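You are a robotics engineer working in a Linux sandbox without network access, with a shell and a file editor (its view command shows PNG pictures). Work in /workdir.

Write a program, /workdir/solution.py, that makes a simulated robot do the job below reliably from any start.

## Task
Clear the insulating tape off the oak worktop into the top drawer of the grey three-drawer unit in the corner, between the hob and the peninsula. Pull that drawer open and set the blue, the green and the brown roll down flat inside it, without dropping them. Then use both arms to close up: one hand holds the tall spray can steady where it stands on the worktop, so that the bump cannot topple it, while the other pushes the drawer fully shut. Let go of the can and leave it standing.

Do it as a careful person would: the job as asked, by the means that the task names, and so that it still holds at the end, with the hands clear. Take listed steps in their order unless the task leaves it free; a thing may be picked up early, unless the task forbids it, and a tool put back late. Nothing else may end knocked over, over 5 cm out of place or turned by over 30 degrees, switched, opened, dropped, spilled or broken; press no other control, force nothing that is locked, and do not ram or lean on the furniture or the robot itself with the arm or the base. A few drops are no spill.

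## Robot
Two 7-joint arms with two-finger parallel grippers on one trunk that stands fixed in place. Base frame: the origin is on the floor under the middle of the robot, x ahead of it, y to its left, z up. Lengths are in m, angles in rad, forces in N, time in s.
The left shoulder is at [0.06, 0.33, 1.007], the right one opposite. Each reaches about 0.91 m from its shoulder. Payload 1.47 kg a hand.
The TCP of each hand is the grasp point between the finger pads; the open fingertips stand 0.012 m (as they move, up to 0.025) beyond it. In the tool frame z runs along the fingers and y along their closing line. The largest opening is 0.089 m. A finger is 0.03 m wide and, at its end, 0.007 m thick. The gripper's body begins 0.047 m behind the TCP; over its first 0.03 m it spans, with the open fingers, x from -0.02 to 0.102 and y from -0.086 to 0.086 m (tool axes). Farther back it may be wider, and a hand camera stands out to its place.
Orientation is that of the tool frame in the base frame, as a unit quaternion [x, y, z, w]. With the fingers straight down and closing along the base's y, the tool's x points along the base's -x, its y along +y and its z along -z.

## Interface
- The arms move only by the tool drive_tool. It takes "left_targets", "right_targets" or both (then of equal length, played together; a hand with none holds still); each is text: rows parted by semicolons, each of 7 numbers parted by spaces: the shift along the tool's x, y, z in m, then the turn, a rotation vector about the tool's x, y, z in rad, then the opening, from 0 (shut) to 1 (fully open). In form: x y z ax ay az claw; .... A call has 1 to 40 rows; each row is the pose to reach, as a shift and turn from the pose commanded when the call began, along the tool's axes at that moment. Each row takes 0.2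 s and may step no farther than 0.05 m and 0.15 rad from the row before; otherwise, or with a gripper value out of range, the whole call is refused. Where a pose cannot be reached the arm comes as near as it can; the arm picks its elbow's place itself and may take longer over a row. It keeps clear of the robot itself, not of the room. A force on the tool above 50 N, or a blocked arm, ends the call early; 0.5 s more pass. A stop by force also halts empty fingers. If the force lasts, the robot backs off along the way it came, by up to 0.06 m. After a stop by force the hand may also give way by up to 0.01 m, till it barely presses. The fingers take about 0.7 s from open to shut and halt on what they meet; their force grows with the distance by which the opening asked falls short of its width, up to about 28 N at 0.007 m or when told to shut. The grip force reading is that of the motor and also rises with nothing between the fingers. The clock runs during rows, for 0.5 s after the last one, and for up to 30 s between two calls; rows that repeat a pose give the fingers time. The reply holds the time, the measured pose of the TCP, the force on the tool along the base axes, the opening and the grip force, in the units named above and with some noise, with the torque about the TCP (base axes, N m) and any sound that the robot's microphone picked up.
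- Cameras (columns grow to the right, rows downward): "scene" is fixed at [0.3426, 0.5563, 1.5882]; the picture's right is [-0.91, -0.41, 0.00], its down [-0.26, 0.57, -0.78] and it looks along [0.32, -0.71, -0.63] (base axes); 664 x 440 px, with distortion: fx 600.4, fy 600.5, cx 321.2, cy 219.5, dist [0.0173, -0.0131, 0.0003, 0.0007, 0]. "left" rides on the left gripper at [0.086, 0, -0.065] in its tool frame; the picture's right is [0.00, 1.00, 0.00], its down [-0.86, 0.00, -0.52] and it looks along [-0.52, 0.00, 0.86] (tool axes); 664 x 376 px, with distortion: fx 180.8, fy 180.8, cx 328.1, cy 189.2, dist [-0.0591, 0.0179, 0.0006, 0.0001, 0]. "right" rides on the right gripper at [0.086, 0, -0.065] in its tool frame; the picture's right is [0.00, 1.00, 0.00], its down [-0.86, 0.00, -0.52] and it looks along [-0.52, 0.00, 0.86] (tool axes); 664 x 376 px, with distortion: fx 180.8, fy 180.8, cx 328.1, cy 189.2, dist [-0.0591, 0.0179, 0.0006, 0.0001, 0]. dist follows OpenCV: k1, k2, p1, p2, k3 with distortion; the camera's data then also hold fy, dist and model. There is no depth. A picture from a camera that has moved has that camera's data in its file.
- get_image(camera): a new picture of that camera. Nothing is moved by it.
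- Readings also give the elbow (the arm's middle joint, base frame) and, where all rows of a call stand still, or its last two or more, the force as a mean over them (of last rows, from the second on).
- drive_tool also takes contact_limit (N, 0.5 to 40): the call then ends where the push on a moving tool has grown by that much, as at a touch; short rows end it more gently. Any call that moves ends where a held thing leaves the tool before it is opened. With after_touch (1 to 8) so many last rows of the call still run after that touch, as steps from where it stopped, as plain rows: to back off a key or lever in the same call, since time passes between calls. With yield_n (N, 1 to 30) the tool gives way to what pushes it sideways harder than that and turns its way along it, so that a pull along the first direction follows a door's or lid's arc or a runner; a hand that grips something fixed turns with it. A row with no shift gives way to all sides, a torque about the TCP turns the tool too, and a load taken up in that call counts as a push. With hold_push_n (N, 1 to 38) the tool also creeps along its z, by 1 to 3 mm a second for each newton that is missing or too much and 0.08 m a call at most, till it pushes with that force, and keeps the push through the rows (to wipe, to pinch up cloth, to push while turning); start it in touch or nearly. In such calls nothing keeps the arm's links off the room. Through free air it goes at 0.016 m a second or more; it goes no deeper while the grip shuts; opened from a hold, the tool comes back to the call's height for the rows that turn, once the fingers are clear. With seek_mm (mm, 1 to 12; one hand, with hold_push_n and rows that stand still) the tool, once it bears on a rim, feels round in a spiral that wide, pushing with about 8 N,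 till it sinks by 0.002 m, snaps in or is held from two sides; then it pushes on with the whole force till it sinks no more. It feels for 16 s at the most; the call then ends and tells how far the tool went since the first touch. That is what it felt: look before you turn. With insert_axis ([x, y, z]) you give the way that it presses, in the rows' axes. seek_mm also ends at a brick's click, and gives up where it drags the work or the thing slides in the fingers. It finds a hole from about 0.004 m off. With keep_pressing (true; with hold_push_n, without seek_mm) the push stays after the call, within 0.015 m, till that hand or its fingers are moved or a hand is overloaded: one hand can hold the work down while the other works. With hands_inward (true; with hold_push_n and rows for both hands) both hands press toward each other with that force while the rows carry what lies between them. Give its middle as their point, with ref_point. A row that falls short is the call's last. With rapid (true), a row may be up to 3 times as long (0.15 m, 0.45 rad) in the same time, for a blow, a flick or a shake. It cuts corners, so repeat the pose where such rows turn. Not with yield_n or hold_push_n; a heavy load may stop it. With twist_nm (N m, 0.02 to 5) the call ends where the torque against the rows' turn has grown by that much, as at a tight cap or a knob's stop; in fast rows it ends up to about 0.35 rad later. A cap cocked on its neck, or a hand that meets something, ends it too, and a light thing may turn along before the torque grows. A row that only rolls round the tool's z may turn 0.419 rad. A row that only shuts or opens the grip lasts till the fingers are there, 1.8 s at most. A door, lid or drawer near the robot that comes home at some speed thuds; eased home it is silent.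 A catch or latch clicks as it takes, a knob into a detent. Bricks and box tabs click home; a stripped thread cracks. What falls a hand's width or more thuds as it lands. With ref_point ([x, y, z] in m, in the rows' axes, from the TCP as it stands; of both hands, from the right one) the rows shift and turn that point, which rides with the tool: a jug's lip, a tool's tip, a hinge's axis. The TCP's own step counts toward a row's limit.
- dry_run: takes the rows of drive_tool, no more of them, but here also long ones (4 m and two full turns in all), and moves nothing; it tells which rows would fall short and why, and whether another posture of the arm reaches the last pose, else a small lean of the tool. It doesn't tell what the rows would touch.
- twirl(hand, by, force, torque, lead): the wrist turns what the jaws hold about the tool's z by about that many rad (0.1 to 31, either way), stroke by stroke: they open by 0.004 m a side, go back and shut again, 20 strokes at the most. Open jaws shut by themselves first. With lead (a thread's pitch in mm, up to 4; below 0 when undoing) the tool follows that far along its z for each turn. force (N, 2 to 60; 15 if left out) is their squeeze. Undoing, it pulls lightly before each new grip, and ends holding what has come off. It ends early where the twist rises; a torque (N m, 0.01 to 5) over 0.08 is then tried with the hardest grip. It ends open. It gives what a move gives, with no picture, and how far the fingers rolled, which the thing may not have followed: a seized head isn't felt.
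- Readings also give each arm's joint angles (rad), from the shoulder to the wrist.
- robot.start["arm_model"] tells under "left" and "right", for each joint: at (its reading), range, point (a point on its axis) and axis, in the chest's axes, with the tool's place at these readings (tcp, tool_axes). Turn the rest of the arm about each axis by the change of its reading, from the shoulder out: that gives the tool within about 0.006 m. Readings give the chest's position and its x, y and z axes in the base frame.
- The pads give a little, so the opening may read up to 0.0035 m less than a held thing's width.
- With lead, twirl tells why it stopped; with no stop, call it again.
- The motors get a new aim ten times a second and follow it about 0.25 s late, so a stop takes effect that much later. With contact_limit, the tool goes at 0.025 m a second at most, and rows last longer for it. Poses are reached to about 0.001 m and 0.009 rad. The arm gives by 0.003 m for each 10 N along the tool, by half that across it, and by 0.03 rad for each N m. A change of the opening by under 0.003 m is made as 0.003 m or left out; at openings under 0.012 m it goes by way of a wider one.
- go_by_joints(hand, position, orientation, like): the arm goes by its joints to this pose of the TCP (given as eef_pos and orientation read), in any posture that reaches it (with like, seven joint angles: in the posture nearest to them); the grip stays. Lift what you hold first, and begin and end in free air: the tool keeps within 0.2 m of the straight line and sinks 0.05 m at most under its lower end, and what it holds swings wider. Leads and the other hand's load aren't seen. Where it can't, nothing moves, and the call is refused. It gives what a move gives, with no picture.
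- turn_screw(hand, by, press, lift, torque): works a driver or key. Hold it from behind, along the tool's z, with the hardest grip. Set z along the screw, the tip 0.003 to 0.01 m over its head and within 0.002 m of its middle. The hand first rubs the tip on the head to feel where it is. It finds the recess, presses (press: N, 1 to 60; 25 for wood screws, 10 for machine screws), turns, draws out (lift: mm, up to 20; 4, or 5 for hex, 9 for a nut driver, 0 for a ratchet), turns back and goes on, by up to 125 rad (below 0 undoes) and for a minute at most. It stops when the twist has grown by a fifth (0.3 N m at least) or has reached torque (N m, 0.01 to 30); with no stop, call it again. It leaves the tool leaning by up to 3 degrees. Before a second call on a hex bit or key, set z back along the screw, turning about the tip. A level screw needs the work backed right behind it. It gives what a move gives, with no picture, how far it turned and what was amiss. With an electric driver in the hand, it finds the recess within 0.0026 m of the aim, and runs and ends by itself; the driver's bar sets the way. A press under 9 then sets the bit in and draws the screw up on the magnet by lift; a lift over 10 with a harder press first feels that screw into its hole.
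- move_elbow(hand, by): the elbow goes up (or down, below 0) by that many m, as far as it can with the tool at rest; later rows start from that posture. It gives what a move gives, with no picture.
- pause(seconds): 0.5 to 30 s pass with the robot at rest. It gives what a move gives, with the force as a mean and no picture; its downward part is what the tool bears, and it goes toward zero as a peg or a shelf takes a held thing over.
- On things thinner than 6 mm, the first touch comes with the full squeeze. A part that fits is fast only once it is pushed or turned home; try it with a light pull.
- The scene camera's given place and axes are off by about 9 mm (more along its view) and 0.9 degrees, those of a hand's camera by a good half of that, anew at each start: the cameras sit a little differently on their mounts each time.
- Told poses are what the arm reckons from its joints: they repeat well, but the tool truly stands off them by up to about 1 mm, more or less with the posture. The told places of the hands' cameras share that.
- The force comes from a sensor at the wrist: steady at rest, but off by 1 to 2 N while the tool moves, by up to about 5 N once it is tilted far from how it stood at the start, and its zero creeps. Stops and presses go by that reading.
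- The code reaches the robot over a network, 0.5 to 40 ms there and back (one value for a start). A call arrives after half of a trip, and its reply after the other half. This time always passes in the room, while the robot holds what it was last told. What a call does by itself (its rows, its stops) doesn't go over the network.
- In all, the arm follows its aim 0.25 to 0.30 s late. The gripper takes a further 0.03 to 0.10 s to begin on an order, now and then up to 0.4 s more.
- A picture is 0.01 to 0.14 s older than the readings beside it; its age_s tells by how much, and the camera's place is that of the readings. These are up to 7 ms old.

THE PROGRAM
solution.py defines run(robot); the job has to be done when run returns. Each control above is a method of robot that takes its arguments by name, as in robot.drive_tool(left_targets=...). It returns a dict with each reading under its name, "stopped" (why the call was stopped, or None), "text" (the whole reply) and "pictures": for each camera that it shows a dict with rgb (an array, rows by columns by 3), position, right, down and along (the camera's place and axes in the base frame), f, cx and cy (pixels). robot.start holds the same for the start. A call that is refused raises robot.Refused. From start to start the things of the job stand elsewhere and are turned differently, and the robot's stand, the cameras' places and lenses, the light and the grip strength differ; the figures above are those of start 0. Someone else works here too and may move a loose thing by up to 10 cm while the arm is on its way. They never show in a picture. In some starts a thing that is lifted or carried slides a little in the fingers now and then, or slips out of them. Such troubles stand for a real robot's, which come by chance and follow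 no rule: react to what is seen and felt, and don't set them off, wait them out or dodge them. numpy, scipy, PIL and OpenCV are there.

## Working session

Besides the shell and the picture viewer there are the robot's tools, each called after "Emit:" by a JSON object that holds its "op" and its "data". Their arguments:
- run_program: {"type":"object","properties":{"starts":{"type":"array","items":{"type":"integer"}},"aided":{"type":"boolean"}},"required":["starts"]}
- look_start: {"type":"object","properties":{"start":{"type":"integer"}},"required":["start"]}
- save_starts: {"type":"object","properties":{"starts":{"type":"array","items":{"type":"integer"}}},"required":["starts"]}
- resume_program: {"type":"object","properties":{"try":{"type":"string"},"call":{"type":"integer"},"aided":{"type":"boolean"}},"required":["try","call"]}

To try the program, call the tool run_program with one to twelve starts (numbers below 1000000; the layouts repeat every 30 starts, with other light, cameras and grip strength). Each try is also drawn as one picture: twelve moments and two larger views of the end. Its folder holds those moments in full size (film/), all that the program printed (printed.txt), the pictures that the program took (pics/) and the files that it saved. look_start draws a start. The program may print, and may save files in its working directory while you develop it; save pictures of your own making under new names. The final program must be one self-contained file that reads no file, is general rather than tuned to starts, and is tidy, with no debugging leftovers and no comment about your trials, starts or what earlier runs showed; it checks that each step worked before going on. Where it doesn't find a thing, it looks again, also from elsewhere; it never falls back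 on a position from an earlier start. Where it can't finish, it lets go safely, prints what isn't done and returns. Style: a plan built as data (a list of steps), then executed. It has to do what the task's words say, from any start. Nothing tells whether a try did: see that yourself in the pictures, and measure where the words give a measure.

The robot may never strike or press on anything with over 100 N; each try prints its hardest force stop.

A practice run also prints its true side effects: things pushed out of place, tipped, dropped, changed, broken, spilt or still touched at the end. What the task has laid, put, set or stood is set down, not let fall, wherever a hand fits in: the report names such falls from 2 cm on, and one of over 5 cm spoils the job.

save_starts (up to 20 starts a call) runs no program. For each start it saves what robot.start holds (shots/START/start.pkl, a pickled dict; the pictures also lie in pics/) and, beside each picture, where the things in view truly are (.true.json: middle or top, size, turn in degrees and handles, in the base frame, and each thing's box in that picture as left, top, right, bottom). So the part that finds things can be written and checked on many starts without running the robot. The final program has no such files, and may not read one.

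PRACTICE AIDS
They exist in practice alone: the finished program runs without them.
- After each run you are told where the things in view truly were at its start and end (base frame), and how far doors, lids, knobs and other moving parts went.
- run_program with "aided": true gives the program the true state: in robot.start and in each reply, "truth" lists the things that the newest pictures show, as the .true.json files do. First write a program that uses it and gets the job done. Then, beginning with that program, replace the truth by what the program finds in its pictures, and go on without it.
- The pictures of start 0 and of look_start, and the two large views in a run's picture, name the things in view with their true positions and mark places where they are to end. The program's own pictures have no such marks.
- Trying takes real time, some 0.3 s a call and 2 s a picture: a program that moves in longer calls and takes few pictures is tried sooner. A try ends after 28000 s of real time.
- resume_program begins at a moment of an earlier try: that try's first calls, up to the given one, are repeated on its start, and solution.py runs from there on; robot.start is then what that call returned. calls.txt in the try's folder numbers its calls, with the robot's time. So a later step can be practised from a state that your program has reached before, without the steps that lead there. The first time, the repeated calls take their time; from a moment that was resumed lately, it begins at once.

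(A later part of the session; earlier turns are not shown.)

Emit:
{"op": "run_program", "data": {"starts": [60,61,62,63], "aided": true}}

```text
start 60: the program ran to its end; ended at 272 s after 198 calls; force stops 0; side effects: none; picture: runs/013_start60/film.png
truly, at the start (base frame, m): upper corner drawer middle [0.761, -0.16, 0.756], slid to 0.0 (shut 0.0, open 0.42); blue insulating tape middle [0.799, 0.03, 0.919], turned -33.0 degrees; green insulating tape middle [0.804, -0.092, 0.919], turned -170.0 degrees; brown insulating tape middle [0.787, -0.201, 0.919], turned -166.0 degrees; spray can middle [0.734, 0.192, 0.999], turned -166.0 degrees; lid middle [0.734, 0.192, 1.083], turned -166.0 degrees
truly, at the end (base frame, m): upper corner drawer middle [0.761, -0.16, 0.756], slid to 0.0 (shut 0.0, open 0.42); spray can middle [0.735, 0.192, 0.999], turned -166.0 degrees
truly, parts that move: upper corner drawer slides from 0 (shut) to 420 (open) mm: 0 at the start, 0 to 293.3 on the way, 0 at the end; medium corner drawer slides from 0 (shut) to 420 (open) mm: 0 at the start, 0 to 0 on the way, 0 at the end; narrow peninsula cupboard door turns from 0 (shut) to 88 (open) degrees: 0 at the start, 0 to 0 on the way, 0 at the end; hob zone four key slides from 0 (shut) to 2 (open) mm: -0 at the start, -0 to -0 on the way, -0 at the end
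Done.

start 61: the program ran to its end; ended at 279 s after 182 calls; force stops 0; side effects: none; picture: runs/013_start61/film.png
truly, at the start (base frame, m): upper corner drawer middle [0.687, 0.39, 0.756], slid to 0.0 (shut 0.0, open 0.42); blue insulating tape middle [0.549, 0.571, 0.919], turned -27.0 degrees; green insulating tape middle [0.645, 0.508, 0.919], turned -64.0 degrees; brown insulating tape middle [0.735, 0.384, 0.919], turned 106.0 degrees; spray can middle [0.392, 0.464, 0.999], turned 46.0 degrees; lid middle [0.392, 0.464, 1.083], turned 46.0 degrees
truly, at the end (base frame, m): upper corner drawer middle [0.687, 0.39, 0.756], slid to -0.0 (shut 0.0, open 0.42); spray can middle [0.391, 0.464, 0.999], turned 46.0 degrees; lid middle [0.391, 0.464, 1.083], turned 46.0 degrees; hob zone four key middle [0.159, 0.76, 0.915], slid to -0.0 (shut 0.0, open 0.002); hob zone three key middle [0.124, 0.796, 0.915], slid to -0.0 (shut 0.0, open 0.002)
truly, parts that move: upper corner drawer slides from 0 (shut) to 420 (open) mm: 0 at the start, 0 to 262.7 on the way, -0 at the end; medium corner drawer slides from 0 (shut) to 420 (open) mm: 0 at the start, 0 to 0 on the way, 0 at the end; narrow peninsula cupboard door turns from 0 (shut) to 88 (open) degrees: 0 at the start, 0 to 0 on the way, 0 at the end; hob zone four key slides from 0 (shut) to 2 (open) mm: -0 at the start, -0 to -0 on the way, -0 at the end; hob zone three key slides from 0 (shut) to 2 (open) mm: -0 at the start, -0 to -0 on the way, -0 at the end; hob zone two key slides from 0 (shut) to 2 (open) mm: -0 at the start, -0 to -0 on the way, -0 at the end; hob zone one key slides from 0 (shut) to 2 (open) mm: -0 at the start, -0 to -0 on the way, -0 at the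 end
Done.

start 62: the program ran to its end; ended at 243 s after 183 calls; force stops 0; side effects: none; picture: runs/013_start62/film.png
truly, at the start (base frame, m): upper corner drawer middle [0.687, 0.461, 0.756], slid to 0.0 (shut 0.0, open 0.42); blue insulating tape middle [0.573, 0.632, 0.919], turned -105.0 degrees; green insulating tape middle [0.646, 0.533, 0.92], turned -135.0 degrees; brown insulating tape middle [0.769, 0.446, 0.919], turned -171.0 degrees; spray can middle [0.474, 0.521, 0.999], turned -89.0 degrees; lid middle [0.474, 0.521, 1.083], turned -89.0 degrees
truly, at the end (base frame, m): upper corner drawer middle [0.687, 0.461, 0.756], slid to 0.0 (shut 0.0, open 0.42); spray can middle [0.473, 0.521, 0.999], turned -89.0 degrees; lid middle [0.473, 0.521, 1.083], turned -89.0 degrees
truly, parts that move: upper corner drawer slides from 0 (shut) to 420 (open) mm: 0 at the start, 0 to 268.1 on the way, 0 at the end; medium corner drawer slides from 0 (shut) to 420 (open) mm: 0 at the start, 0 to 0 on the way, 0 at the end; narrow peninsula cupboard door turns from 0 (shut) to 88 (open) degrees: 0 at the start, 0 to 0 on the way, 0 at the end; hob zone four key slides from 0 (shut) to 2 (open) mm: -0 at the start, -0 to -0 on the way, -0 at the end; hob zone three key slides from 0 (shut) to 2 (open) mm: -0 at the start, -0 to -0 on the way, -0 at the end
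Done.

start 63: the program ran to its end; ended at 277 s after 199 calls; force stops 0; side effects: none; picture: runs/013_start63/film.png
truly, at the start (base frame, m): upper corner drawer middle [0.722, 0.355, 0.756], slid to 0.0 (shut 0.0, open 0.42); blue insulating tape middle [0.614, 0.537, 0.919], turned -118.0 degrees; green insulating tape middle [0.687, 0.46, 0.919], turned 176.0 degrees; brown insulating tape middle [0.754, 0.344, 0.919], turned 92.0 degrees; spray can middle [0.564, 0.685, 0.999], turned 67.0 degrees; lid middle [0.564, 0.685, 1.083], turned 67.0 degrees
truly, at the end (base frame, m): upper corner drawer middle [0.722, 0.355, 0.756], slid to 0.0 (shut 0.0, open 0.42); spray can middle [0.564, 0.685, 0.999], turned 67.0 degrees; lid middle [0.564, 0.685, 1.083], turned 67.0 degrees
truly, parts that move: upper corner drawer slides from 0 (shut) to 420 (open) mm: 0 at the start, 0 to 299.1 on the way, 0 at the end; medium corner drawer slides from 0 (shut) to 420 (open) mm: 0 at the start, 0 to 0 on the way, 0 at the end; narrow peninsula cupboard door turns from 0 (shut) to 88 (open) degrees: 0 at the start, 0 to 0 on the way, 0 at the end; hob zone four key slides from 0 (shut) to 2 (open) mm: -0 at the start, -0 to -0 on the way, -0 at the end; hob zone three key slides from 0 (shut) to 2 (open) mm: -0 at the start, -0 to -0 on the way, -0 at the end
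Done.
```

```bash
cd /workdir && sed -n 1,330p p4_job.py
```

```text
DRAWER_TRAVEL = 0.30
CARRY_HEIGHT = WORKTOP_TOP + 0.045  # of a carried roll's middle
LOOSE = 2 * ROLL_RADIUS + 0.009     # the opening that lets a roll go
CHEAP_MOVE = 6.0                    # a way to move a roll that costs less needs no rival


def grasp_pose(xy, floor, heading, tilt, roll):
    """The TCP poses that have the lowest corners of the pads beside a lying roll, just off the floor."""
    tip, R = fingertip(2 * ROLL_RADIUS - 0.002), attitude(heading, tilt, roll)
    ahead = tip * np.sin(tilt) - 0.015 * np.cos(tilt) + 0.015 * (1 - tilt / (np.pi / 4))
    above = floor + 0.0035 + tip * np.cos(tilt) + 0.015 * np.sin(tilt)
    return xy @ np.eye(2, 3) - ahead[:, None] * level(heading) + above[:, None] * UP, R


def shifted(legs, shift):
    return [leg._replace(p=leg.p + shift) for leg in legs]


class Job:
    """The steps of the job. Each raises Trouble unless it has seen or felt that it worked."""

    def __init__(self, robot):
        self.body = Body(robot)
        self.eyes = Eyes(robot, self.body)
        self.rng = self.body.rng
        self.room = None
        self.parked = {}    # where each hand was last drawn back to
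        self.laid = set()   # the rolls that were set down on the drawer's floor
        self.holder = None  # the hand on the can, and its way back

    def uniform(self, low, high, count):
        return self.rng.uniform(low, high, count)

    def enter(self, options, tries=4):
        """Go to where the best option that can be got to begins, and return that option."""
        for option in sorted(options, key=lambda option: option.cost)[:tries]:
            if self.body.travel(option.hand, option.q, option.legs[0].width):
                return option
        return None

    def still_clear(self, hand, legs):
        """Whether the legs can be followed from where the arm is, by what is known now."""
        return self.body.rehearse(hand, self.body.q(hand)[None], legs, spare=0.002)[0].min() >= 0

    # Looking

    def view_options(self, hand, places, target, cost):
        """Poses that have the hand's camera at one of the places and a point in sight, clear of the fingers."""
        count, sight = len(places), target - places
        slant = np.arccos(-sight[:, 2] / length(sight))
        spin = self.uniform(-1, 1, count) * np.where(slant < 0.6, np.pi, 0.5)
        R = attitude(np.arctan2(sight[:, 1], sight[:, 0]), slant, spin)
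        R = R @ Rotation.from_rotvec(self.uniform(0.15, 0.45, (count, 1)) * (0, 1, 0)).as_matrix()
        return self.body.options(hand, [Leg(places - R @ HAND_CAMERA, R, FULL_OPENING)], cost)

    def park(self, hand):
        """Draw a hand back, high beside its shoulder, with the worktop in its camera's sight."""
        arm, count = self.body.arms[hand], 600
        if hand in self.parked and length(self.body.pose(hand)[0] - self.parked[hand]) < 0.01:
            return
        heading = arm.side * self.uniform(0.0, 1.1, count)
        places = arm.shoulder + self.uniform(0.15, 0.32, (count, 1)) * level(heading)
        places += self.uniform(0.3, 0.45, (count, 1)) * UP
        target = self.room.point(0.1, 0.1, WORKTOP_TOP)
        if not self.enter(self.view_options(hand, places, target, np.abs(heading - arm.side * 0.7))):
            raise Trouble(f"the {hand} hand could not draw back")
        self.parked[hand] = self.body.pose(hand)[0]

    def look_down_on(self, target, spread=0.1):
        """Look at a point from above with the nearer hand. Returns that hand, or None if neither can."""
        for hand in self.body.nearest_hands(target):
            self.park(OTHER[hand])
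            places = target + self.rng.normal(0, (spread, spread, 0.03), (1500, 3)) + 0.38 * UP
            if self.enter(self.view_options(hand, places, target, 4 * length((places - target)[:, :2]))):
                self.eyes.look()
                return hand
        return None

    def seek(self, name):
        """Make sure that a thing is where it is believed to be, looking from elsewhere if need be."""
        room = self.room
        self.eyes.look()
        places = [room.point(0.18, left, WORKTOP_TOP) for left in (0.15, -0.1, 0.35)]
        if name in ROLLS and room.out:
            places.insert(0, room.point(-room.out / 2, -0.05, DRAWER_FLOOR))
        if name in room.posts:
            places.insert(0, np.r_[room.posts[name].xy, room.posts[name].bottom])
        for place in places:
            if name in self.eyes.seen:
                return
            self.look_down_on(place)
        if name not in self.eyes.seen:
            raise Trouble(f"the {TITLES[name]} was not found")

    def find_counter(self):
        body = self.body
        for turn in (0.0, 0.8, -1.6):
            for hand in HANDS if turn else ():
                p, R = body.aims[hand]
                body.line(hand, p, about_up(turn) @ R)
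            if self.eyes.find_counter():
                self.room = body.room
                return
        raise Trouble("the drawer unit was not found")

    def survey(self):
        self.look_down_on(self.room.point(0.15, 0.14, WORKTOP_TOP))
        for name in ("can", *ROLLS):
            if name not in self.room.posts:
                self.seek(name)
        self.eyes.map_worktop()

    # Opening the drawer

    def travel_wanted(self):
        """How far the drawer may come out and still keep clear of the robot's stand."""
        outs = np.arange(0.1, DRAWER_TRAVEL + 0.001, 0.005)
        front = self.room.point(PANEL_FACE - outs[:, None], np.linspace(-1, 1, 21) * PANEL_HALF_WIDTH, 0)
        fouls = ((front[..., 0] < PLATE_FRONT + 0.01) & (np.abs(front[..., 1]) < PLATE_HALF_WIDTH + 0.01)).any(1)
        return outs[~fouls].max(initial=0.1)

    def knob_options(self, hand, start=None, count=1500):
        room, wanted = self.room, self.travel_wanted()
        R = attitude(room.heading, self.uniform(0.8, 1.35, count), np.pi * (self.rng.random(count) < 0.7))
        if start is not None:
            R = np.broadcast_to(self.body.aims[hand][1], R.shape)
        out = np.minimum(wanted, np.maximum(room.out, self.uniform(0.125, wanted + 0.1, count)))
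        grip = room.point(PANEL_FACE - 0.004 - tip_reach(2 * KNOB_RADIUS, R, room.inward), 0, KNOB_HEIGHT)
        here, pulled, touch = grip - room.out * room.inward, grip - out[:, None] * room.inward, ("knob", "panel")
        legs = [Leg(here - 0.07 * room.inward, R, FULL_OPENING), Leg(here, R, 0.065, touch),
                Leg(pulled, R, 2 * KNOB_RADIUS, touch, out),
                Leg(pulled - 0.035 * R[..., 2] + 0.02 * UP, R, 0.065, touch)]
        return self.body.options(hand, legs, 4 * (wanted - out) + 0.3 * (out < wanted), start)

    def pull_knob(self):
        body, room = self.body, self.room
        for hand in ("right", "right", "left", "right", "left"):
            self.park(OTHER[hand])
            if not self.enter(self.knob_options(hand)) or not self.eyes.see_knob(hand):
                continue
            options = self.knob_options(hand, body.q(hand))
            if not options:
                continue
            approach, grip, pull, leave = options[0].legs
            body.line(hand, grip.p - 0.025 * room.inward, grip.R)
            body.grip(hand, grip.width)
            if room.out == 0:
                # Touching the shut drawer's front tells exactly where the counter is.
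                if body.line(hand, grip.p + 0.025 * room.inward, contact_limit=4):
                    body.line(hand, approach.p)
                    continue
                p, R = body.pose(hand)
                deeper = room.local(p)[0] + tip_reach(grip.width, R, room.inward) - PANEL_FACE
                LOGF(f"panel deeper {deeper}")
                self.eyes.feel_counter(deeper)
                grip = grip._replace(p=grip.p + deeper * room.inward)
            body.line(hand, grip.p, speed=0.04)
            body.grip(hand, 0, rows=5, yield_n=3)
            if body.holds(hand, KNOB_RADIUS):
                begin = body.pose(hand)[0]
                body.line(hand, begin - (pull.out - room.out) * room.inward, speed=0.06, yield_n=8)
                if body.holds(hand, KNOB_RADIUS):
                    room.out += (begin - body.pose(hand)[0]) @ room.inward
            body.grip(hand, leave.width)
            body.line(hand, body.pose(hand)[0] + leave.p - pull.p)
            self.eyes.see_drawer()
            if room.out > 0.115:
                return
        raise Trouble("the drawer did not come open")

    def hook_options(self, hand, count=2000):
        room, wanted = self.room, self.travel_wanted()
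        R = attitude(room.heading + np.pi / 2 * self.rng.integers(0, 4, count), 0.0)
        left, behind = self.uniform(-0.17, 0.17, count), PANEL_BACK + tip_reach(0.0, R, -room.inward)
        height, play = DRAWER_RIM + 0.012 + fingertip(0.0), 0.012

        def at(out, slack, rise):
            return room.point(behind - out + slack, left, height + rise)
        legs = [Leg(at(room.out, play, 0.09), R, 0.0), Leg(at(room.out, play, 0), R, 0.0),
                Leg(at(wanted, 0, 0), R, 0.0, ("panel",), wanted), Leg(at(wanted, play, 0), R, 0.0, ("panel",)),
                Leg(at(wanted, play, 0.09), R, 0.0)]
        return self.body.options(hand, legs, 2 * np.abs(left))

    def draw_wide(self):
        """Where the arm cannot follow the knob far enough, draw the drawer on from behind its front."""
        body, room = self.body, self.room
        for hand in ("right", "left", "right", "left"):
            if room.out > self.travel_wanted() - 0.02:
                return
            self.park(OTHER[hand])
            option = self.enter(self.hook_options(hand))
            if not option:
                continue
            above, behind, pull, free, rise = option.legs
            body.line(hand, above.p, above.R)
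            if body.line(hand, behind.p, contact_limit=6):
                body.line(hand, pull.p, speed=0.06)
                room.out = max(room.out, pull.out - (body.pose(hand)[0] - pull.p) @ room.inward)
                body.line(hand, body.pose(hand)[0] + free.p - pull.p)
            body.line(hand, np.r_[body.pose(hand)[0][:2], rise.p[2]])
            self.eyes.see_drawer()
        if room.out < 0.2:
            raise Trouble("the drawer could not be drawn wide enough")

    def inspect_drawer(self):
        room = self.room
        for needed in (0.92, 0.85, 0.75, 0.6):
            hand = self.look_down_on(room.point((DRAWER_FRONT - room.out) / 2, -0.02, DRAWER_FLOOR), 0.05)
            if hand and self.eyes.map_drawer(hand) > needed:
                return
        raise Trouble("there was no view into the drawer")

    # Stowing the rolls

    def grasp_options(self, name, hand, count=10000):
        post = self.room.posts[name]
        away = post.xy - self.body.arms[hand].shoulder[:2]
        heading = np.arctan2(away[1], away[0]) + self.rng.normal(0, self.rng.choice([0.4, 2.0], count))
        tilt = self.uniform(0, 1.15, count)
        width = self.rng.choice([FULL_OPENING, 0.081, 0.075], count)
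        p, R = grasp_pose(post.xy, post.bottom, heading, tilt, 0.0)
        above = p - self.uniform(0.0, 0.07, (count, 1)) * R[..., 2] + self.uniform(0.045, 0.07, (count, 1)) * UP
        legs = [Leg(above, R, width), Leg(p, R, width, (name, "worktop", "floor"))]
        if post.bottom < WORKTOP_TOP:
            legs.insert(0, Leg(above + (WORKTOP_TOP - post.bottom) * UP, R, width))
        return self.body.options(hand, legs, 1.2 * tilt ** 3 + 25 * (FULL_OPENING - width))

    def floor_spots(self, count):
        """Random places for a roll's middle on the part of the drawer's floor that stands out."""
        room, side = self.room, DRAWER_HALF_WIDTH - ROLL_RADIUS
        inward = self.uniform(DRAWER_FRONT + ROLL_RADIUS - room.out, 0.03, count)
        return room.point(inward, self.uniform(-side, side, count), DRAWER_FLOOR + ROLL_HEIGHT / 2)

    def upright_places(self, name, count=8000):
        """Spots, tool axes and gaps with which an upright hand could set a roll on the drawer's floor."""
        spots, heading = self.floor_spots(count), self.uniform(-np.pi, np.pi, count)
        p, R = grasp_pose(spots[:, :2], DRAWER_FLOOR, heading, np.zeros(count), 0.0)
        held, gaps = ((spots[0] - p[0]) @ R[0], R[0].T), np.full(count, AMPLE)
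        for rise in (0.0, 0.04, 0.08, 0.12):
            free = gaps >= 0
            if free.any():
                balls = hand_balls(p[free] + rise * UP, R[free], LOOSE, held)
                gaps[free] = np.minimum(gaps[free], self.room.gap(*balls, ("floor", name)))
        order = np.argsort(-gaps)[:(gaps >= 0).sum()]
        cells = np.round(np.c_[spots[order, :2] / 0.012, heading[order] % np.pi / 0.8])
        keep = order[np.sort(np.unique(cells, axis=0, return_index=True)[1])][:350]
        return spots[keep], R[keep], gaps[keep]

    def room_left(self, name, spots, places):
        """With a roll on each of the spots, the gap that the rolls still to come can be given."""
        others, R, gaps = places
        to_come = len(set(ROLLS) - self.laid - {name})
        if not to_come or not len(others):
            return np.full(len(spots), AMPLE)

        def gap_beside(lying):
            offset = np.einsum("jca,jab->jcb", lying - others[:, None], R)[..., :2]
            fingers = length(np.maximum(0, np.abs(offset) - (0.015, LOOSE / 2 + 0.009)))
            return np.minimum(gaps[:, None], np.minimum(fingers, length(offset) - ROLL_RADIUS) - ROLL_RADIUS - 0.005)
        second = gap_beside(spots).T.astype(np.float32)
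        if to_come == 1:
            return second.max(1)
        third = gap_beside(others).astype(np.float32)
        return np.array([np.minimum(np.minimum(row, row[:, None]), third).max() for row in second])

    def nearer_spots(self, name, places, count):
        """Random places on the worktop, and how awkward it would be to stow a roll from each."""
        room = self.room
        spots = room.point(self.uniform(0.06, 0.25, count), self.uniform(-0.3, 0.33, count), WORKTOP_TOP + ROLL_HEIGHT / 2)
        goal = places[0].mean(0) if len(places[0]) else room.origin
        shoulder = self.body.arms[self.body.nearest_hands(goal)[0]].shoulder
        cost = 15 * np.maximum(0, length((spots - shoulder)[:, :2]) - 0.62)
        for other, post in room.posts.items():
            if other != name and post.bottom == WORKTOP_TOP:
                cost += 25 * np.maximum(0, (0.2 if other == "can" else 0.12) - length(spots[:, :2] - post.xy))
        return spots, cost

    def carry_options(self, name, hand, q, held, places, into_drawer, count=12000):
        """Ways to carry a level roll from a posture to a free spot, in the drawer or nearer on the worktop."""
        body, room, (middle, _) = self.body, self.room, held
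        (p,), (R,) = body.arms[hand].pose(q[None])
        here, turn = p + R @ middle, self.uniform(-2.8, 2.8, count)
        spot, cost = (self.floor_spots(count), 0.0) if into_drawer else self.nearer_spots(name, places, count)
        cost = cost + 0.1 * np.abs(turn)

        def leg(place, turn, width, *touch):
            axes = about_up(turn) @ R
            return Leg(place - axes @ middle, axes, width, (name, *touch), held=held)

        def landing(index):
            return [leg(spot[index] + 0.03 * UP, turn[index], LOOSE), leg(spot[index], turn[index], LOOSE, "floor", "worktop")]
        index = body.sift(hand, landing(slice(None))[::-1], cost)[:500]
        if not len(index):
            return []
        if into_drawer:
            left = self.room_left(name, spot[index], places)
            cost[index] += 1.5 * tightness(left) + 6 * (left < 0)

        count = 4000
        index = self.rng.choice(index, count)
        back = self.uniform(0, 0.03, (count, 1)) * self.rng.integers(0, 2, (count, 1)) * R[:, 2] * (1, 1, 0)
        lifted = np.r_[here[:2], max(here[2], CARRY_HEIGHT)] - back
        over = np.c_[spot[index, :2] + self.rng.normal(0, 0.03 * into_drawer, (count, 2)), np.full(count, CARRY_HEIGHT)]
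        share = self.uniform(0, 1, count)
        via = lifted + share[:, None] * (over - lifted) + self.rng.normal(0, 0.06, (count, 3)) * (1, 1, 0)
        via[:, 2] += 0.2 * self.uniform(0, 1, count) ** 4
        # Should the roll slip, there ought to be worktop or drawer under it.
        way = room.local(np.concatenate([np.linspace(lifted, via, 8), np.linspace(via, over, 8)]))
        safe = (way[..., 0] > 0.03) | ((np.abs(way[..., 1]) < 0.2) & (way[..., 0] > DRAWER_FRONT + 0.03 - room.out))
        cost = (cost[index] + length(via - lifted) + length(over - via) + 3 * (via[:, 2] - lifted[:, 2])
                + 2 * length((over - spot[index])[:, :2]) + 1.5 * ~safe.all(0))
        via_turn = turn[index] * np.clip(share + self.rng.normal(0, 0.3, count), 0, 1)
        legs = [leg(lifted, np.zeros(count), 2 * ROLL_RADIUS, "floor", "worktop"), leg(via, via_turn, 2 * ROLL_RADIUS),
                leg(over, turn[index], 2 * ROLL_RADIUS), *landing(index)]
        return body.options(hand, legs, cost, q, batch=150)

    def held_pose(self, name, p, R):
        """Where a lying roll is in the frame of a tool that grips it at this pose."""
        post = self.room.posts[name]
        return (np.r_[post.xy, post.bottom + ROLL_HEIGHT / 2] - p) @ R * (1, 0, 1), R.T

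    def plan_move(self, name, places, detour):
        """Grasps of a roll, each with its carry: into the drawer or else, at an extra cost, to a nearer spot."""
        moves, grasps = [], {}
        for into_drawer in (True, False):
            for hand in self.body.nearest_hands(self.room.posts[name].xy):
                if hand not in grasps:
                    self.park(OTHER[hand])
                    found = self.grasp_options(name, hand)
                    grasps[hand] = found[:2] + found[2::max(1, len(found) // 4)]
```

```bash
cd /workdir && sed -n 331,611p p4_job.py
```

```text
                for grasp in grasps[hand]:
                    held = self.held_pose(name, *grasp.legs[-1][:2])
                    for carry in self.carry_options(name, hand, grasp.q_end, held, places, into_drawer)[:1]:
                        cost = grasp.cost + carry.cost + (0.0 if into_drawer else detour)
                        LOGF(f"  plan {hand} {into_drawer} tilt {np.arccos(-grasp.legs[-1].R[2,2]):.2f} {grasp.cost:.2f} {carry.cost:.2f}")
                        moves.append(grasp._replace(cost=cost, then=carry))
                    if len(moves) > 1 and min(move.cost for move in moves) < CHEAP_MOVE:
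                        return moves
        return moves

    def pick(self, name, move):
        """Go down round a roll, watching it, and grip it. If that fails, the hand comes up again empty."""
        body, room, hand = self.body, self.room, move.hand
        planned = room.posts[name].xy
        self.eyes.look()
        shift = np.r_[room.posts[name].xy - planned, 0]
        legs = shifted(move.legs, shift)
        if name not in self.eyes.seen or length(shift) > 0.03 or not self.still_clear(hand, legs):
            LOGF(f"not as planned {name} {shift} {name in self.eyes.seen}")
            return False
        body.line(hand, legs[0].p, legs[0].R)
        if all(body.line(hand, leg.p, contact_limit=5) for leg in legs[1:]):
            self.eyes.look()
            rest = np.r_[room.posts[name].xy - planned, 0] - shift
            LOGF(f"rest {rest} {name in self.eyes.seen}")
            if name in self.eyes.seen and length(rest) < 0.012:
                if length(rest) > 0.003:
                    body.line(hand, legs[-1].p + rest, contact_limit=5)
                body.grip(hand, 0)
                if body.holds(hand, ROLL_RADIUS):
                    body.held[hand] = self.held_pose(name, *body.pose(hand))
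                    self.eyes.forget(name)
                    return True
                body.grip(hand, legs[-1].width)
        LOGF(f"missed {name}")
        for leg in legs[-2::-1]:
            body.line(hand, np.r_[body.pose(hand)[0][:2], leg.p[2]] if leg is legs[-2] else leg.p)
        return False

    def set_down(self, name, carry):
        """Carry the held roll and set it down by touch. If something is in the way, it comes back up with it."""
        body, hand = self.body, carry.hand
        lift, via, over, low, spot = carry.legs
        for leg in (lift, via, over):
            if not body.line(hand, leg.p, leg.R, speed=0.08) or not body.holds(hand, ROLL_RADIUS):
                return False
            if leg is not via and self.eyes.see_held(hand, name):
                return False
        if body.line(hand, low.p, contact_limit=6) and not body.line(hand, spot.p - 0.012 * UP, contact_limit=4):
            p, R = body.pose(hand)
            LOGF(f"touched {p - spot.p}")
            if body.holds(hand, ROLL_RADIUS) and p[2] - spot.p[2] < 0.012:
                middle = p + R @ body.held[hand][0]
                body.grip(hand, LOOSE)
                body.held[hand] = None
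                self.eyes.expect(name, middle[:2], DRAWER_FLOOR if middle[2] < WORKTOP_TOP else WORKTOP_TOP)
                body.line(hand, low.p, speed=0.05)
                body.line(hand, over.p, speed=0.08)
                return True
        LOGF("blocked")
        if body.pose(hand)[0][2] < low.p[2]:
            body.line(hand, low.p, speed=0.05)
        body.line(hand, over.p, speed=0.08)
        return False

    def carry(self, name, move, places):
        """Bring the held roll to where the move was to take it, or to the next best place."""
        body, hand, planned = self.body, move.hand, move.then
        into_drawer = planned.legs[-1].p[2] < WORKTOP_TOP
        for attempt in range(6):
            if not body.holds(hand, ROLL_RADIUS):
                LOGF("slipped")
                body.held[hand] = None
                return
            options = self.carry_options(name, hand, body.q(hand), body.held[hand], places, into_drawer and attempt < 4)
            if attempt == 0 and self.still_clear(hand, planned.legs):
                options = sorted(options + [planned._replace(cost=planned.cost + 0.3)], key=lambda option: option.cost)
            options = options or self.carry_options(name, hand, body.q(hand), body.held[hand], places, False)
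            if options and self.set_down(name, options[0]):
                if self.room.posts[name].bottom == DRAWER_FLOOR:
                    self.laid.add(name)
                return
        self.lay_down(hand)

    def lay_down(self, hand):
        """Lower what a hand holds till it rests on something, and let go of it there."""
        body = self.body
        p = body.pose(hand)[0]
        body.line(hand, np.r_[p[:2], DRAWER_FLOOR], contact_limit=4)
        body.grip(hand, LOOSE)
        body.held[hand] = None
        body.line(hand, np.r_[p[:2], max(p[2], CARRY_HEIGHT + 0.03)], speed=0.08)

    def lies_in_drawer(self, name):
        """Whether a roll was last seen on the drawer's floor, beside the other things there and not on them."""
        post = self.room.posts.get(name)
        return post is not None and post.bottom == DRAWER_FLOOR and all(
            length(other.xy - post.xy) > other.radius + ROLL_RADIUS - 0.008
            for other in self.room.posts.values() if other is not post and other.bottom == DRAWER_FLOOR)

    def stow(self, name, last_chance):
        """Set a roll down in the drawer. One that cannot be got at now is left for a last chance."""
        detour, fruitless = 2.5, 0
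        for _ in range(12):
            self.seek(name)
            if not self.lies_in_drawer(name):
                self.laid.discard(name)
            if name in self.laid:
                return
            places = self.upright_places(name)
            move = self.enter(self.plan_move(name, places, detour))
            if not move:
                fruitless += 1
                if fruitless == 2:
                    break
                post = self.room.posts[name]
                self.look_down_on(np.r_[post.xy, post.bottom])
            elif self.pick(name, move):
                self.carry(name, move, places)
                detour += 2.5 * (move.then.legs[-1].p[2] > WORKTOP_TOP)
        if self.lies_in_drawer(name):
            self.laid.add(name)
        elif last_chance:
            raise Trouble(f"the {TITLES[name]} could not be put in the drawer")

    def check_rolls(self):
        for hand in HANDS:
            self.park(hand)
        self.eyes.look()
        for name in ROLLS:
            if name not in self.laid or not self.lies_in_drawer(name):
                self.stow(name, last_chance=True)

    # Closing up

    def can_options(self, hand, count=6000):
        xy = self.room.posts["can"].xy
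        heading, tilt = self.uniform(-np.pi, np.pi, count), self.uniform(0.7, 1.6, count)
        camera_below = self.rng.random(count) < 0.3
        R = attitude(heading, tilt, np.pi * camera_below)
        height, run_up = self.uniform(0.075, CAN_LID - 0.018, count), self.uniform(0.09, 0.16, count)
        p = np.r_[xy, WORKTOP_TOP] + height[:, None] * UP - self.uniform(0.002, 0.008, (count, 1)) * level(heading)
        before = p - run_up[:, None] * level(heading) + self.uniform(0, 0.05, (count, 1)) * UP
        legs = [Leg(before, R, FULL_OPENING), Leg(p, R, FULL_OPENING, ("can",))]
        return self.body.options(hand, legs, 0.5 * np.abs(tilt - 1.4) + 4 * (0.16 - run_up) + camera_below)

    def close_in_on_can(self, option):
        """Come up to the can in short steps, looking at it after each. False if it is no longer there to take."""
        body, room, hand = self.body, self.room, option.hand
        planned, (front, grasp) = room.posts["can"].xy, option.legs
        shares, aim = np.linspace(0, 1, int(length(grasp.p - front.p) / 0.025) + 2), front.p
        for share in (*shares, 1.0):
            self.eyes.look((hand,) if share else CAMERAS)
            shift = np.r_[room.posts["can"].xy - planned, 0]
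            LOGF(f"can shift {shift} {'can' in self.eyes.seen}")
            lost = "can" not in self.eyes.seen and length(grasp.p - aim) > 0.05
            if lost or length(shift) > 0.025 or not (share or self.still_clear(hand, shifted(option.legs, shift))):
                return False
            aim = front.p + share * (grasp.p - front.p)
            if not body.line(hand, aim + shift, grasp.R, speed=0.04):
                return False
        return True

    def hold_can(self):
        body = self.body
        self.eyes.forget_drawer()
        for attempt in range(7):
            self.seek("can")
            hand = ("left", "left", "left", "right")[attempt % 4]
            self.park(OTHER[hand])
            option = self.enter(self.can_options(hand))
            if not option:
                continue
            front, grasp = option.legs
            if self.close_in_on_can(option):
                body.grip(hand, 0)
                if body.holds(hand, CAN_RADIUS):
                    self.holder = (hand, front.p - grasp.p)
                    return
                body.grip(hand, FULL_OPENING)
            back = Leg(front.p, front.R, FULL_OPENING, ("can",))
            if self.still_clear(hand, [back]):
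                body.line(hand, back.p, speed=0.05)
        raise Trouble("the can could not be taken hold of")

    def push_options(self, hand, count=6000):
        room = self.room
        heading, roll = room.heading + self.rng.normal(0, 0.25, count), np.pi / 2 * self.rng.integers(0, 4, count)
        tilt_end = self.uniform(0.8, 1.4, count)
        tilt = np.where(self.rng.random(count) < 0.4, tilt_end, self.uniform(0.2, tilt_end, count))
        left, height = self.uniform(-0.2, 0.2, count), self.uniform(0.76, 0.845, count)

        def at(out, tilt, slack=0.0):
            R = attitude(heading, tilt, roll)
            tip = room.point(PANEL_FACE - out - slack, left, height)
            return tip - tip_reach(0.0, R, room.inward)[:, None] * room.inward - fingertip(0.0) * R[..., 2:, 2] * UP, R
        touch, ease = ("panel",), min(0.03, room.out)
        legs = [Leg(*at(room.out, tilt, 0.025), 0.0), Leg(*at(room.out, tilt), 0.0, touch),
                Leg(*at(ease, tilt_end), 0.0, touch, ease), Leg(*at(0.0, tilt_end), 0.0, touch, 0.0),
                Leg(*at(0.0, tilt_end, 0.06), 0.0, touch)]
        return self.body.options(hand, legs, 2 * np.abs(left) + 0.5 * (tilt_end - tilt) + np.abs(heading - room.heading))

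    def push_shut(self):
        body, room = self.body, self.room
        for _ in range(4):
            hand = OTHER[self.holder[0]]
            option = self.enter(self.push_options(hand))
            if not option or not body.holds(self.holder[0], CAN_RADIUS):
                self.release_can()
                self.hold_can()
                continue
            front, touch, near, home, away = option.legs
            body.line(hand, touch.p, touch.R, speed=0.04)
            body.line(hand, near.p, near.R, speed=0.06)
            for force in (12, 25, 38):
                stopped = not body.line(hand, home.p + 0.012 * room.inward, contact_limit=force)
                room.out = max(0.0, (home.p - body.pose(hand)[0]) @ room.inward)
                LOGF(f"pushed {force} {stopped} {(home.p - body.pose(hand)[0]) @ room.inward}")
                if stopped and room.out < 0.002:
                    break
            body.line(hand, body.pose(hand)[0] + away.p - home.p)
            self.eyes.see_drawer()
            if room.out < 0.003:
                return
        raise Trouble("the drawer is not fully shut")

    def release_can(self):
        body, (hand, back) = self.body, self.holder
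        body.grip(hand, FULL_OPENING)
        if body.width(hand) < 2 * CAN_RADIUS + 0.01:
            body.grip(hand, FULL_OPENING, rows=5)
        self.holder = None
        body.line(hand, body.aims[hand][0] + back, speed=0.05)

    def withdraw(self):
        for hand in HANDS:
            self.park(hand)
        self.seek("can")

    def let_go(self):
        """After trouble: set down or release whatever is held, and draw back if that can be done."""
        try:
            if self.holder:
                self.release_can()
            for hand in HANDS:
                if self.body.held[hand] is not None:
                    self.lay_down(hand)
                elif self.body.openings[hand] == 0 and self.body.width(hand) > 0.005:
                    self.body.grip(hand, min(FULL_OPENING, self.body.width(hand) + 0.02))
            for hand in HANDS if self.room else ():
                self.park(hand)
        except (Trouble, self.body.robot.Refused) as trouble:
            print(f"Could not draw back: {trouble}.")


PLAN = [
    ("find the drawer unit", Job.find_counter, ()),
    ("find the rolls and the can", Job.survey, ()),
    ("pull the drawer open by its knob", Job.pull_knob, ()),
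    ("draw the drawer wide", Job.draw_wide, ()),
    ("look for room in the drawer", Job.inspect_drawer, ()),
    *((f"set the {name} roll in the drawer", Job.stow, (name, False)) for name in ROLLS),
    ("get every roll to lie in the drawer", Job.check_rolls, ()),
    ("hold the spray can", Job.hold_can, ()),
    ("push the drawer shut", Job.push_shut, ()),
    ("let go of the can", Job.release_can, ()),
    ("draw both hands back and see the can standing", Job.withdraw, ()),
]


def run(robot):
    job = Job(robot)
    for number, (what, step, arguments) in enumerate(PLAN):
        try:
            LOGF("== " + what)
            step(job, *arguments)
        except (Trouble, robot.Refused) as trouble:
            job.let_go()
            print(f"Stopped: {trouble}. Not done: " + "; ".join(entry[0] for entry in PLAN[number:]) + ".")
            return
    print("Done.")
```

```bash
cd /workdir && ls runs | tail -6 && for d in runs/013_*; do echo "== $d"; grep -E "HOP DEV|hop refused|missed|blocked|not as planned|slipped|panel deeper|touched|pushed|rest " $d/trace.txt | cut -c1-160; done
```

```text
012_start0
012_start32
013_start60
013_start61
013_start62
013_start63
== runs/013_start60
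[   23] HOP DEVIATED
[   26] HOP DEVIATED
[   66] panel deeper 0.00012014112050058937
[  194] rest [-3.10238412e-04  5.77413348e-05  0.00000000e+00] True
[  246] touched [-0.00021938 -0.00045172  0.00020348]
[  302] rest [-3.76156979e-05  3.20659038e-04  0.00000000e+00] True
[  351] touched [-3.30282095e-04  2.70961554e-05  5.02669685e-04]
[  389] rest [ 0.00025843 -0.00019715  0.        ] True
[  438] touched [ 0.00037935 -0.00022967 -0.0003012 ]
[  460] HOP DEVIATED
[  542] pushed 12 True 0.0006430616747305043
== runs/013_start61
[   22] HOP DEVIATED
[   26] HOP DEVIATED
[   75] panel deeper -0.0006372593236235458
[  156] rest [ 0.00071133 -0.00033547  0.        ] True
[  212] touched [ 0.00034878  0.00032143 -0.00010187]
[  289] rest [-0.00029848  0.00022861  0.        ] True
[  348] touched [5.92990446e-04 9.75482200e-05 5.99129123e-04]
[  428] rest [ 0.00032888 -0.00021149  0.        ] True
[  481] touched [4.84052778e-04 6.62637935e-05 3.22796930e-04]
[  591] pushed 12 True 7.309539196771881e-05
== runs/013_start62
[   23] HOP DEVIATED
[   26] HOP DEVIATED
[   70] panel deeper -0.0013693325633364617
[  158] rest [-0.00019979  0.00026402  0.        ] True
[  217] touched [ 1.92435195e-05 -1.25158889e-04 -3.99951927e-04]
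[  266] rest [-3.83762323e-04  9.94407398e-05  0.00000000e+00] True
[  318] touched [ 0.00012995  0.00010072 -0.00049951]
[  357] rest [4.31524601e-05 2.04566732e-04 0.00000000e+00] True
[  401] touched [ 0.00025852 -0.00010628 -0.00049822]
[  503] pushed 12 True -0.00023808014317124653
[  534] HOP DEVIATED
== runs/013_start63
[   24] HOP DEVIATED
[   28] HOP DEVIATED
[   77] panel deeper -0.0006221811399690982
[  171] rest [0.05911908 0.06391845 0.        ] True
[  171] missed blue
[  217] rest [4.87626213e-05 4.93960979e-04 0.00000000e+00] True
[  278] touched [ 0.00042528  0.00020083 -0.00030261]
[  323] rest [-0.00023361  0.00029324  0.        ] True
[  374] touched [-5.51497462e-06  2.21103699e-04  1.00444196e-04]
[  414] rest [0.00019861 0.00038307 0.        ] True
[  461] touched [-0.00012006  0.00039625 -0.0002008 ]
[  570] pushed 12 True -0.0003606255446564417
```

View /workdir/runs/013_start60/film.png

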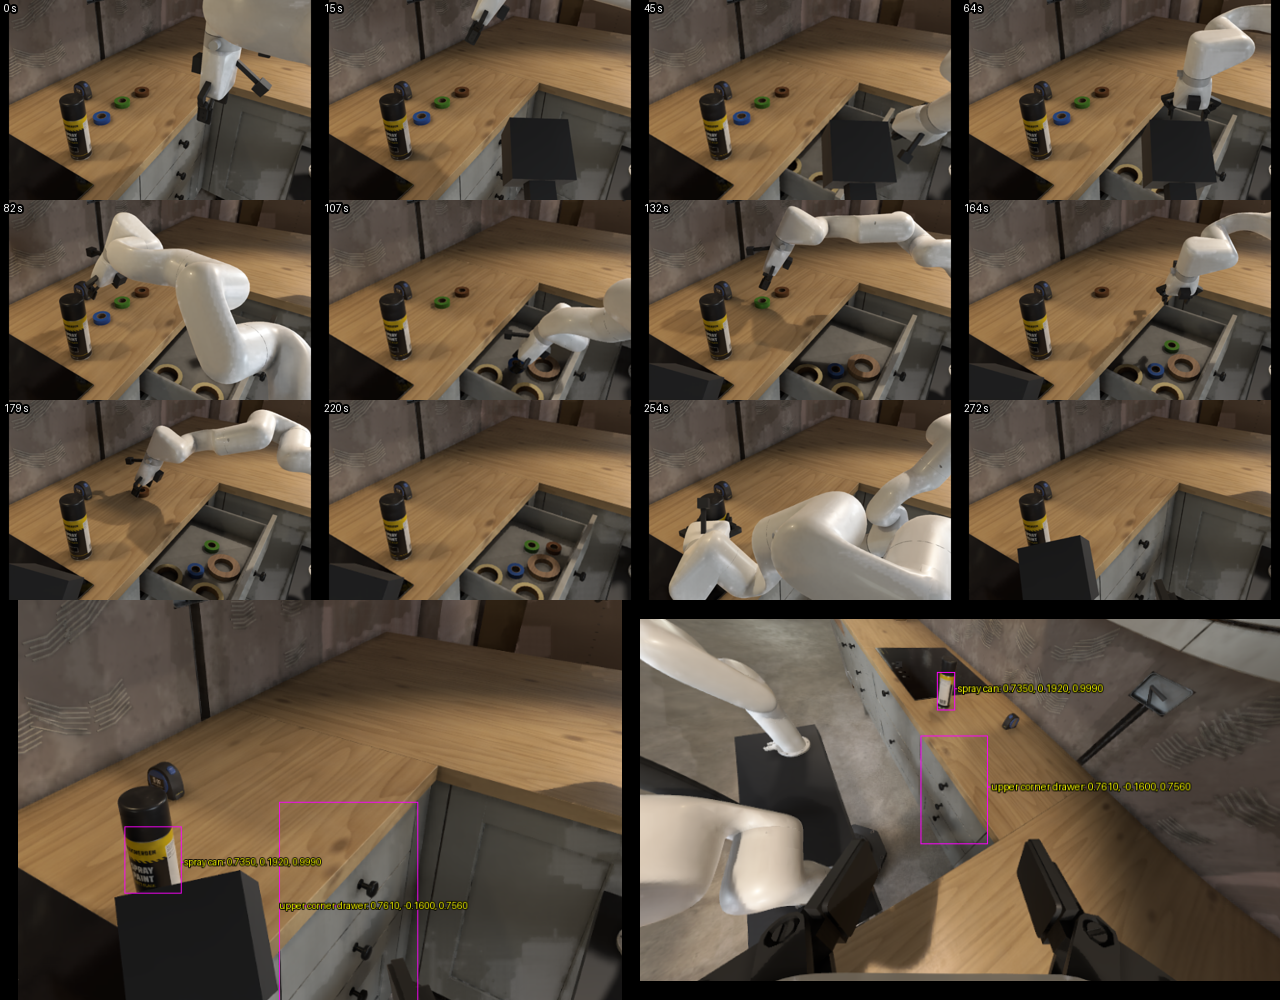

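```bash
cd /workdir && for d in runs/013_start60 runs/013_start61 runs/013_start62; do echo "== $d"; grep -n -B3 -A2 "HOP DEV" $d/trace.txt | cut -c1-330; done; cat dbg.py | head -20 | cut -c1-260
```

```text
== runs/013_start60
40-[   13] == find the rolls and the can
41-[   13] route pad 0.06 ends [0.03 0.03] nodes 2
42-[   13] hop left like [0.173, -1.063, -0.681, 1.907, 0.518, 1.695, -1.287] bow 0.065 sag 0.000 self 0.158
43:[   23] HOP DEVIATED
44-[   23] l t8.3 loc[-0.313, 0.596, 1.342] e[0.1, 0.3, 0.2] F[-0.1, 0.5, 0.5] w0.0888 q[-0.58, -0.62, -0.57, 1.83, 0.94, 2.13, -1.7]  
45-[   23] route pad 0.06 ends [0.03 0.03] nodes 2
46-[   23] hop left like [0.298, -1.08, -0.791, 1.963, 0.369, 1.638, -1.196] bow 0.020 sag 0.000 self 0.098
47:[   26] HOP DEVIATED
48-[   26] l t9.7 loc[-0.28, 0.628, 1.287] e[0.3, -0.1, 0.4] F[-0.2, 0.5, 0.7] w0.0888 q[-0.08, -0.76, -0.78, 1.92, 0.65, 1.84, -1.49]  
49-[   26] route pad 0.06 ends [0.03  0.029] nodes 2
--
546-[  454] hop right like [0.549, -0.946, -0.8, 2.039, 0.088, 1.541, 0.078] bow 0.005 sag 0.000 self 0.168
547-[  457] r t213.3 loc[-0.195, -0.275, 1.194] e[-0.6, -0.0, -0.0] F[-0.2, -0.1, -0.2] w0.0888 q[0.52, -0.92, -0.79, 2.04, 0.11, 1.55, 0.05]  
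548-[  457] hop right like [0.28, -1.109, -0.75, 1.975, 0.301, 1.538, -0.818] bow 0.006 sag 0.000 self 0.168
549:[  460] HOP DEVIATED
550-[  460] r t215.4 loc[-0.27, -0.325, 1.294] e[0.1, 0.1, -0.1] F[-0.2, -0.1, -0.3] w0.0888 q[-0.17, -0.76, -0.72, 1.93, 0.65, 1.75, -1.16]  
551-[  460] route pad 0.06 ends [0.03 0.03] nodes 2
== runs/013_start61
37-[   13] == find the rolls and the can
38-[   13] route pad 0.06 ends [0.03 0.03] nodes 2
39-[   13] hop right like [0.453, -1.044, -0.917, 1.911, 0.511, 1.801, -1.246] bow 0.077 sag 0.000 self 0.149
40:[   22] HOP DEVIATED
41-[   22] r t7.6 loc[-0.684, -0.302, 1.292] e[-0.7, -1.0, 0.5] F[0.0, 0.0, -0.2] w0.0888 q[-0.07, -0.55, -0.9, 1.85, 0.84, 2.16, -1.64]  
42-[   23] route pad 0.06 ends [0.03 0.03] nodes 2
43-[   23] hop right like [0.828, -0.811, -1.176, 1.562, 0.593, 1.929, -1.695] bow 0.017 sag 0.000 self 0.094
44:[   26] HOP DEVIATED
45-[   26] r t9.3 loc[-0.648, -0.369, 1.32] e[0.3, -0.1, 0.2] F[0.1, 0.3, -0.4] w0.0888 q[0.68, -0.51, -1.34, 1.52, 0.83, 2.13, -1.89]  
46-[   26] route pad 0.06 ends [0.03 0.03] nodes 2
== runs/013_start62
38-[   13] == find the rolls and the can
39-[   13] route pad 0.06 ends [0.03 0.03] nodes 2
40-[   13] hop right like [0.46, -1.054, -0.924, 1.926, 0.529, 1.794, -1.248] bow 0.070 sag 0.000 self 0.147
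41:[   23] HOP DEVIATED
42-[   23] r t7.7 loc[-0.73, -0.345, 1.292] e[-1.7, -0.6, 0.3] F[-6.1, -2.6, 2.6] w0.0887 q[-0.07, -0.55, -0.9, 1.86, 0.86, 2.17, -1.65]  
43-[   23] route pad 0.06 ends [0.03 0.03] nodes 2
44-[   23] hop right like [0.834, -0.831, -1.17, 1.583, 0.603, 1.913, -1.69] bow 0.018 sag 0.000 self 0.092
45:[   26] HOP DEVIATED
46-[   26] r t9.4 loc[-0.694, -0.411, 1.32] e[-0.3, 0.1, -0.0] F[-5.2, -2.8, 2.3] w0.0887 q[0.68, -0.53, -1.32, 1.55, 0.84, 2.11, -1.89]  
47-[   26] route pad 0.06 ends [0.03 0.03] nodes 2
--
668-[  529] hop right like [0.623, -0.495, -0.823, 1.833, -0.222, 1.6, -0.486] bow 0.034 sag 0.006 self 0.165
669-[  532] r t240.7 loc[-0.647, -0.48, 1.143] e[0.2, 0.2, 0.1] F[0.0, 0.2, 1.2] w0.0887 q[0.59, -0.48, -0.8, 1.83, -0.2, 1.6, -0.5]  
670-[  532] hop right like [0.481, -0.875, -1.074, 1.798, 0.585, 1.902, -1.13] bow 0.024 sag 0.000 self 0.140
671:[  534] HOP DEVIATED
672-[  534] r t242.6 loc[-0.74, -0.38, 1.284] e[-0.2, 0.6, 0.1] F[-5.2, -2.8, 2.8] w0.0887 q[0.24, -0.55, -1.12, 1.76, 0.79, 2.12, -1.36]  
673-[  535]       fingers left w 0.088 [ 1.1 -0.4  0. ] q 0.74
import pickle as _pk, time as _tm
_T0=_tm.time(); _CALLS=[]; _DEPTH=[0]
def LOGF(s):
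    with open('trace.txt','a') as f: f.write(f'[{_tm.time()-_T0:5.0f}] {s}\n')
def DBG(body, r, h, aim):
    p=np.array(r[h+'_eef_pos']);loc=body.room.local(p) if body.room else p
    LOGF(f"{h[0]} t{r['time']} loc{np.round(loc,3).tolist()} e{'' if aim is None else np.round(1000*(p-aim[0]),1).tolist()} F{r[h+'_contact_force']} w{r[h+'_opening']} q{np.round(r[h+'_joint angles'],2).tolist()} {(r['stopped'] or '')[:150]} {[l for l in r['te
    if r['stopped'] and 'limit at' in r['stopped']: LOGF('TEXT '+r['text'][:900])
def DBGPIC(*a): pass
def RECORD(cls):
    init=cls.__init__
    class Spy:
        def __init__(s,robot): s.robot=robot; s.start=robot.start
        def get_image(s,camera):
            r=s.robot.get_image(camera=camera); _CALLS[-1]['pics'].append((camera,r.get('truth'))); return r
    def new_init(self,robot,body):
        _pk.dump({k:v for k,v in robot.start.items() if k!='pictures'},open('start.pkl','wb')); init(self,Spy(robot),body)
    cls.__init__=new_init
    def wrap(name,f):
        def g(self,*a,**k):
```

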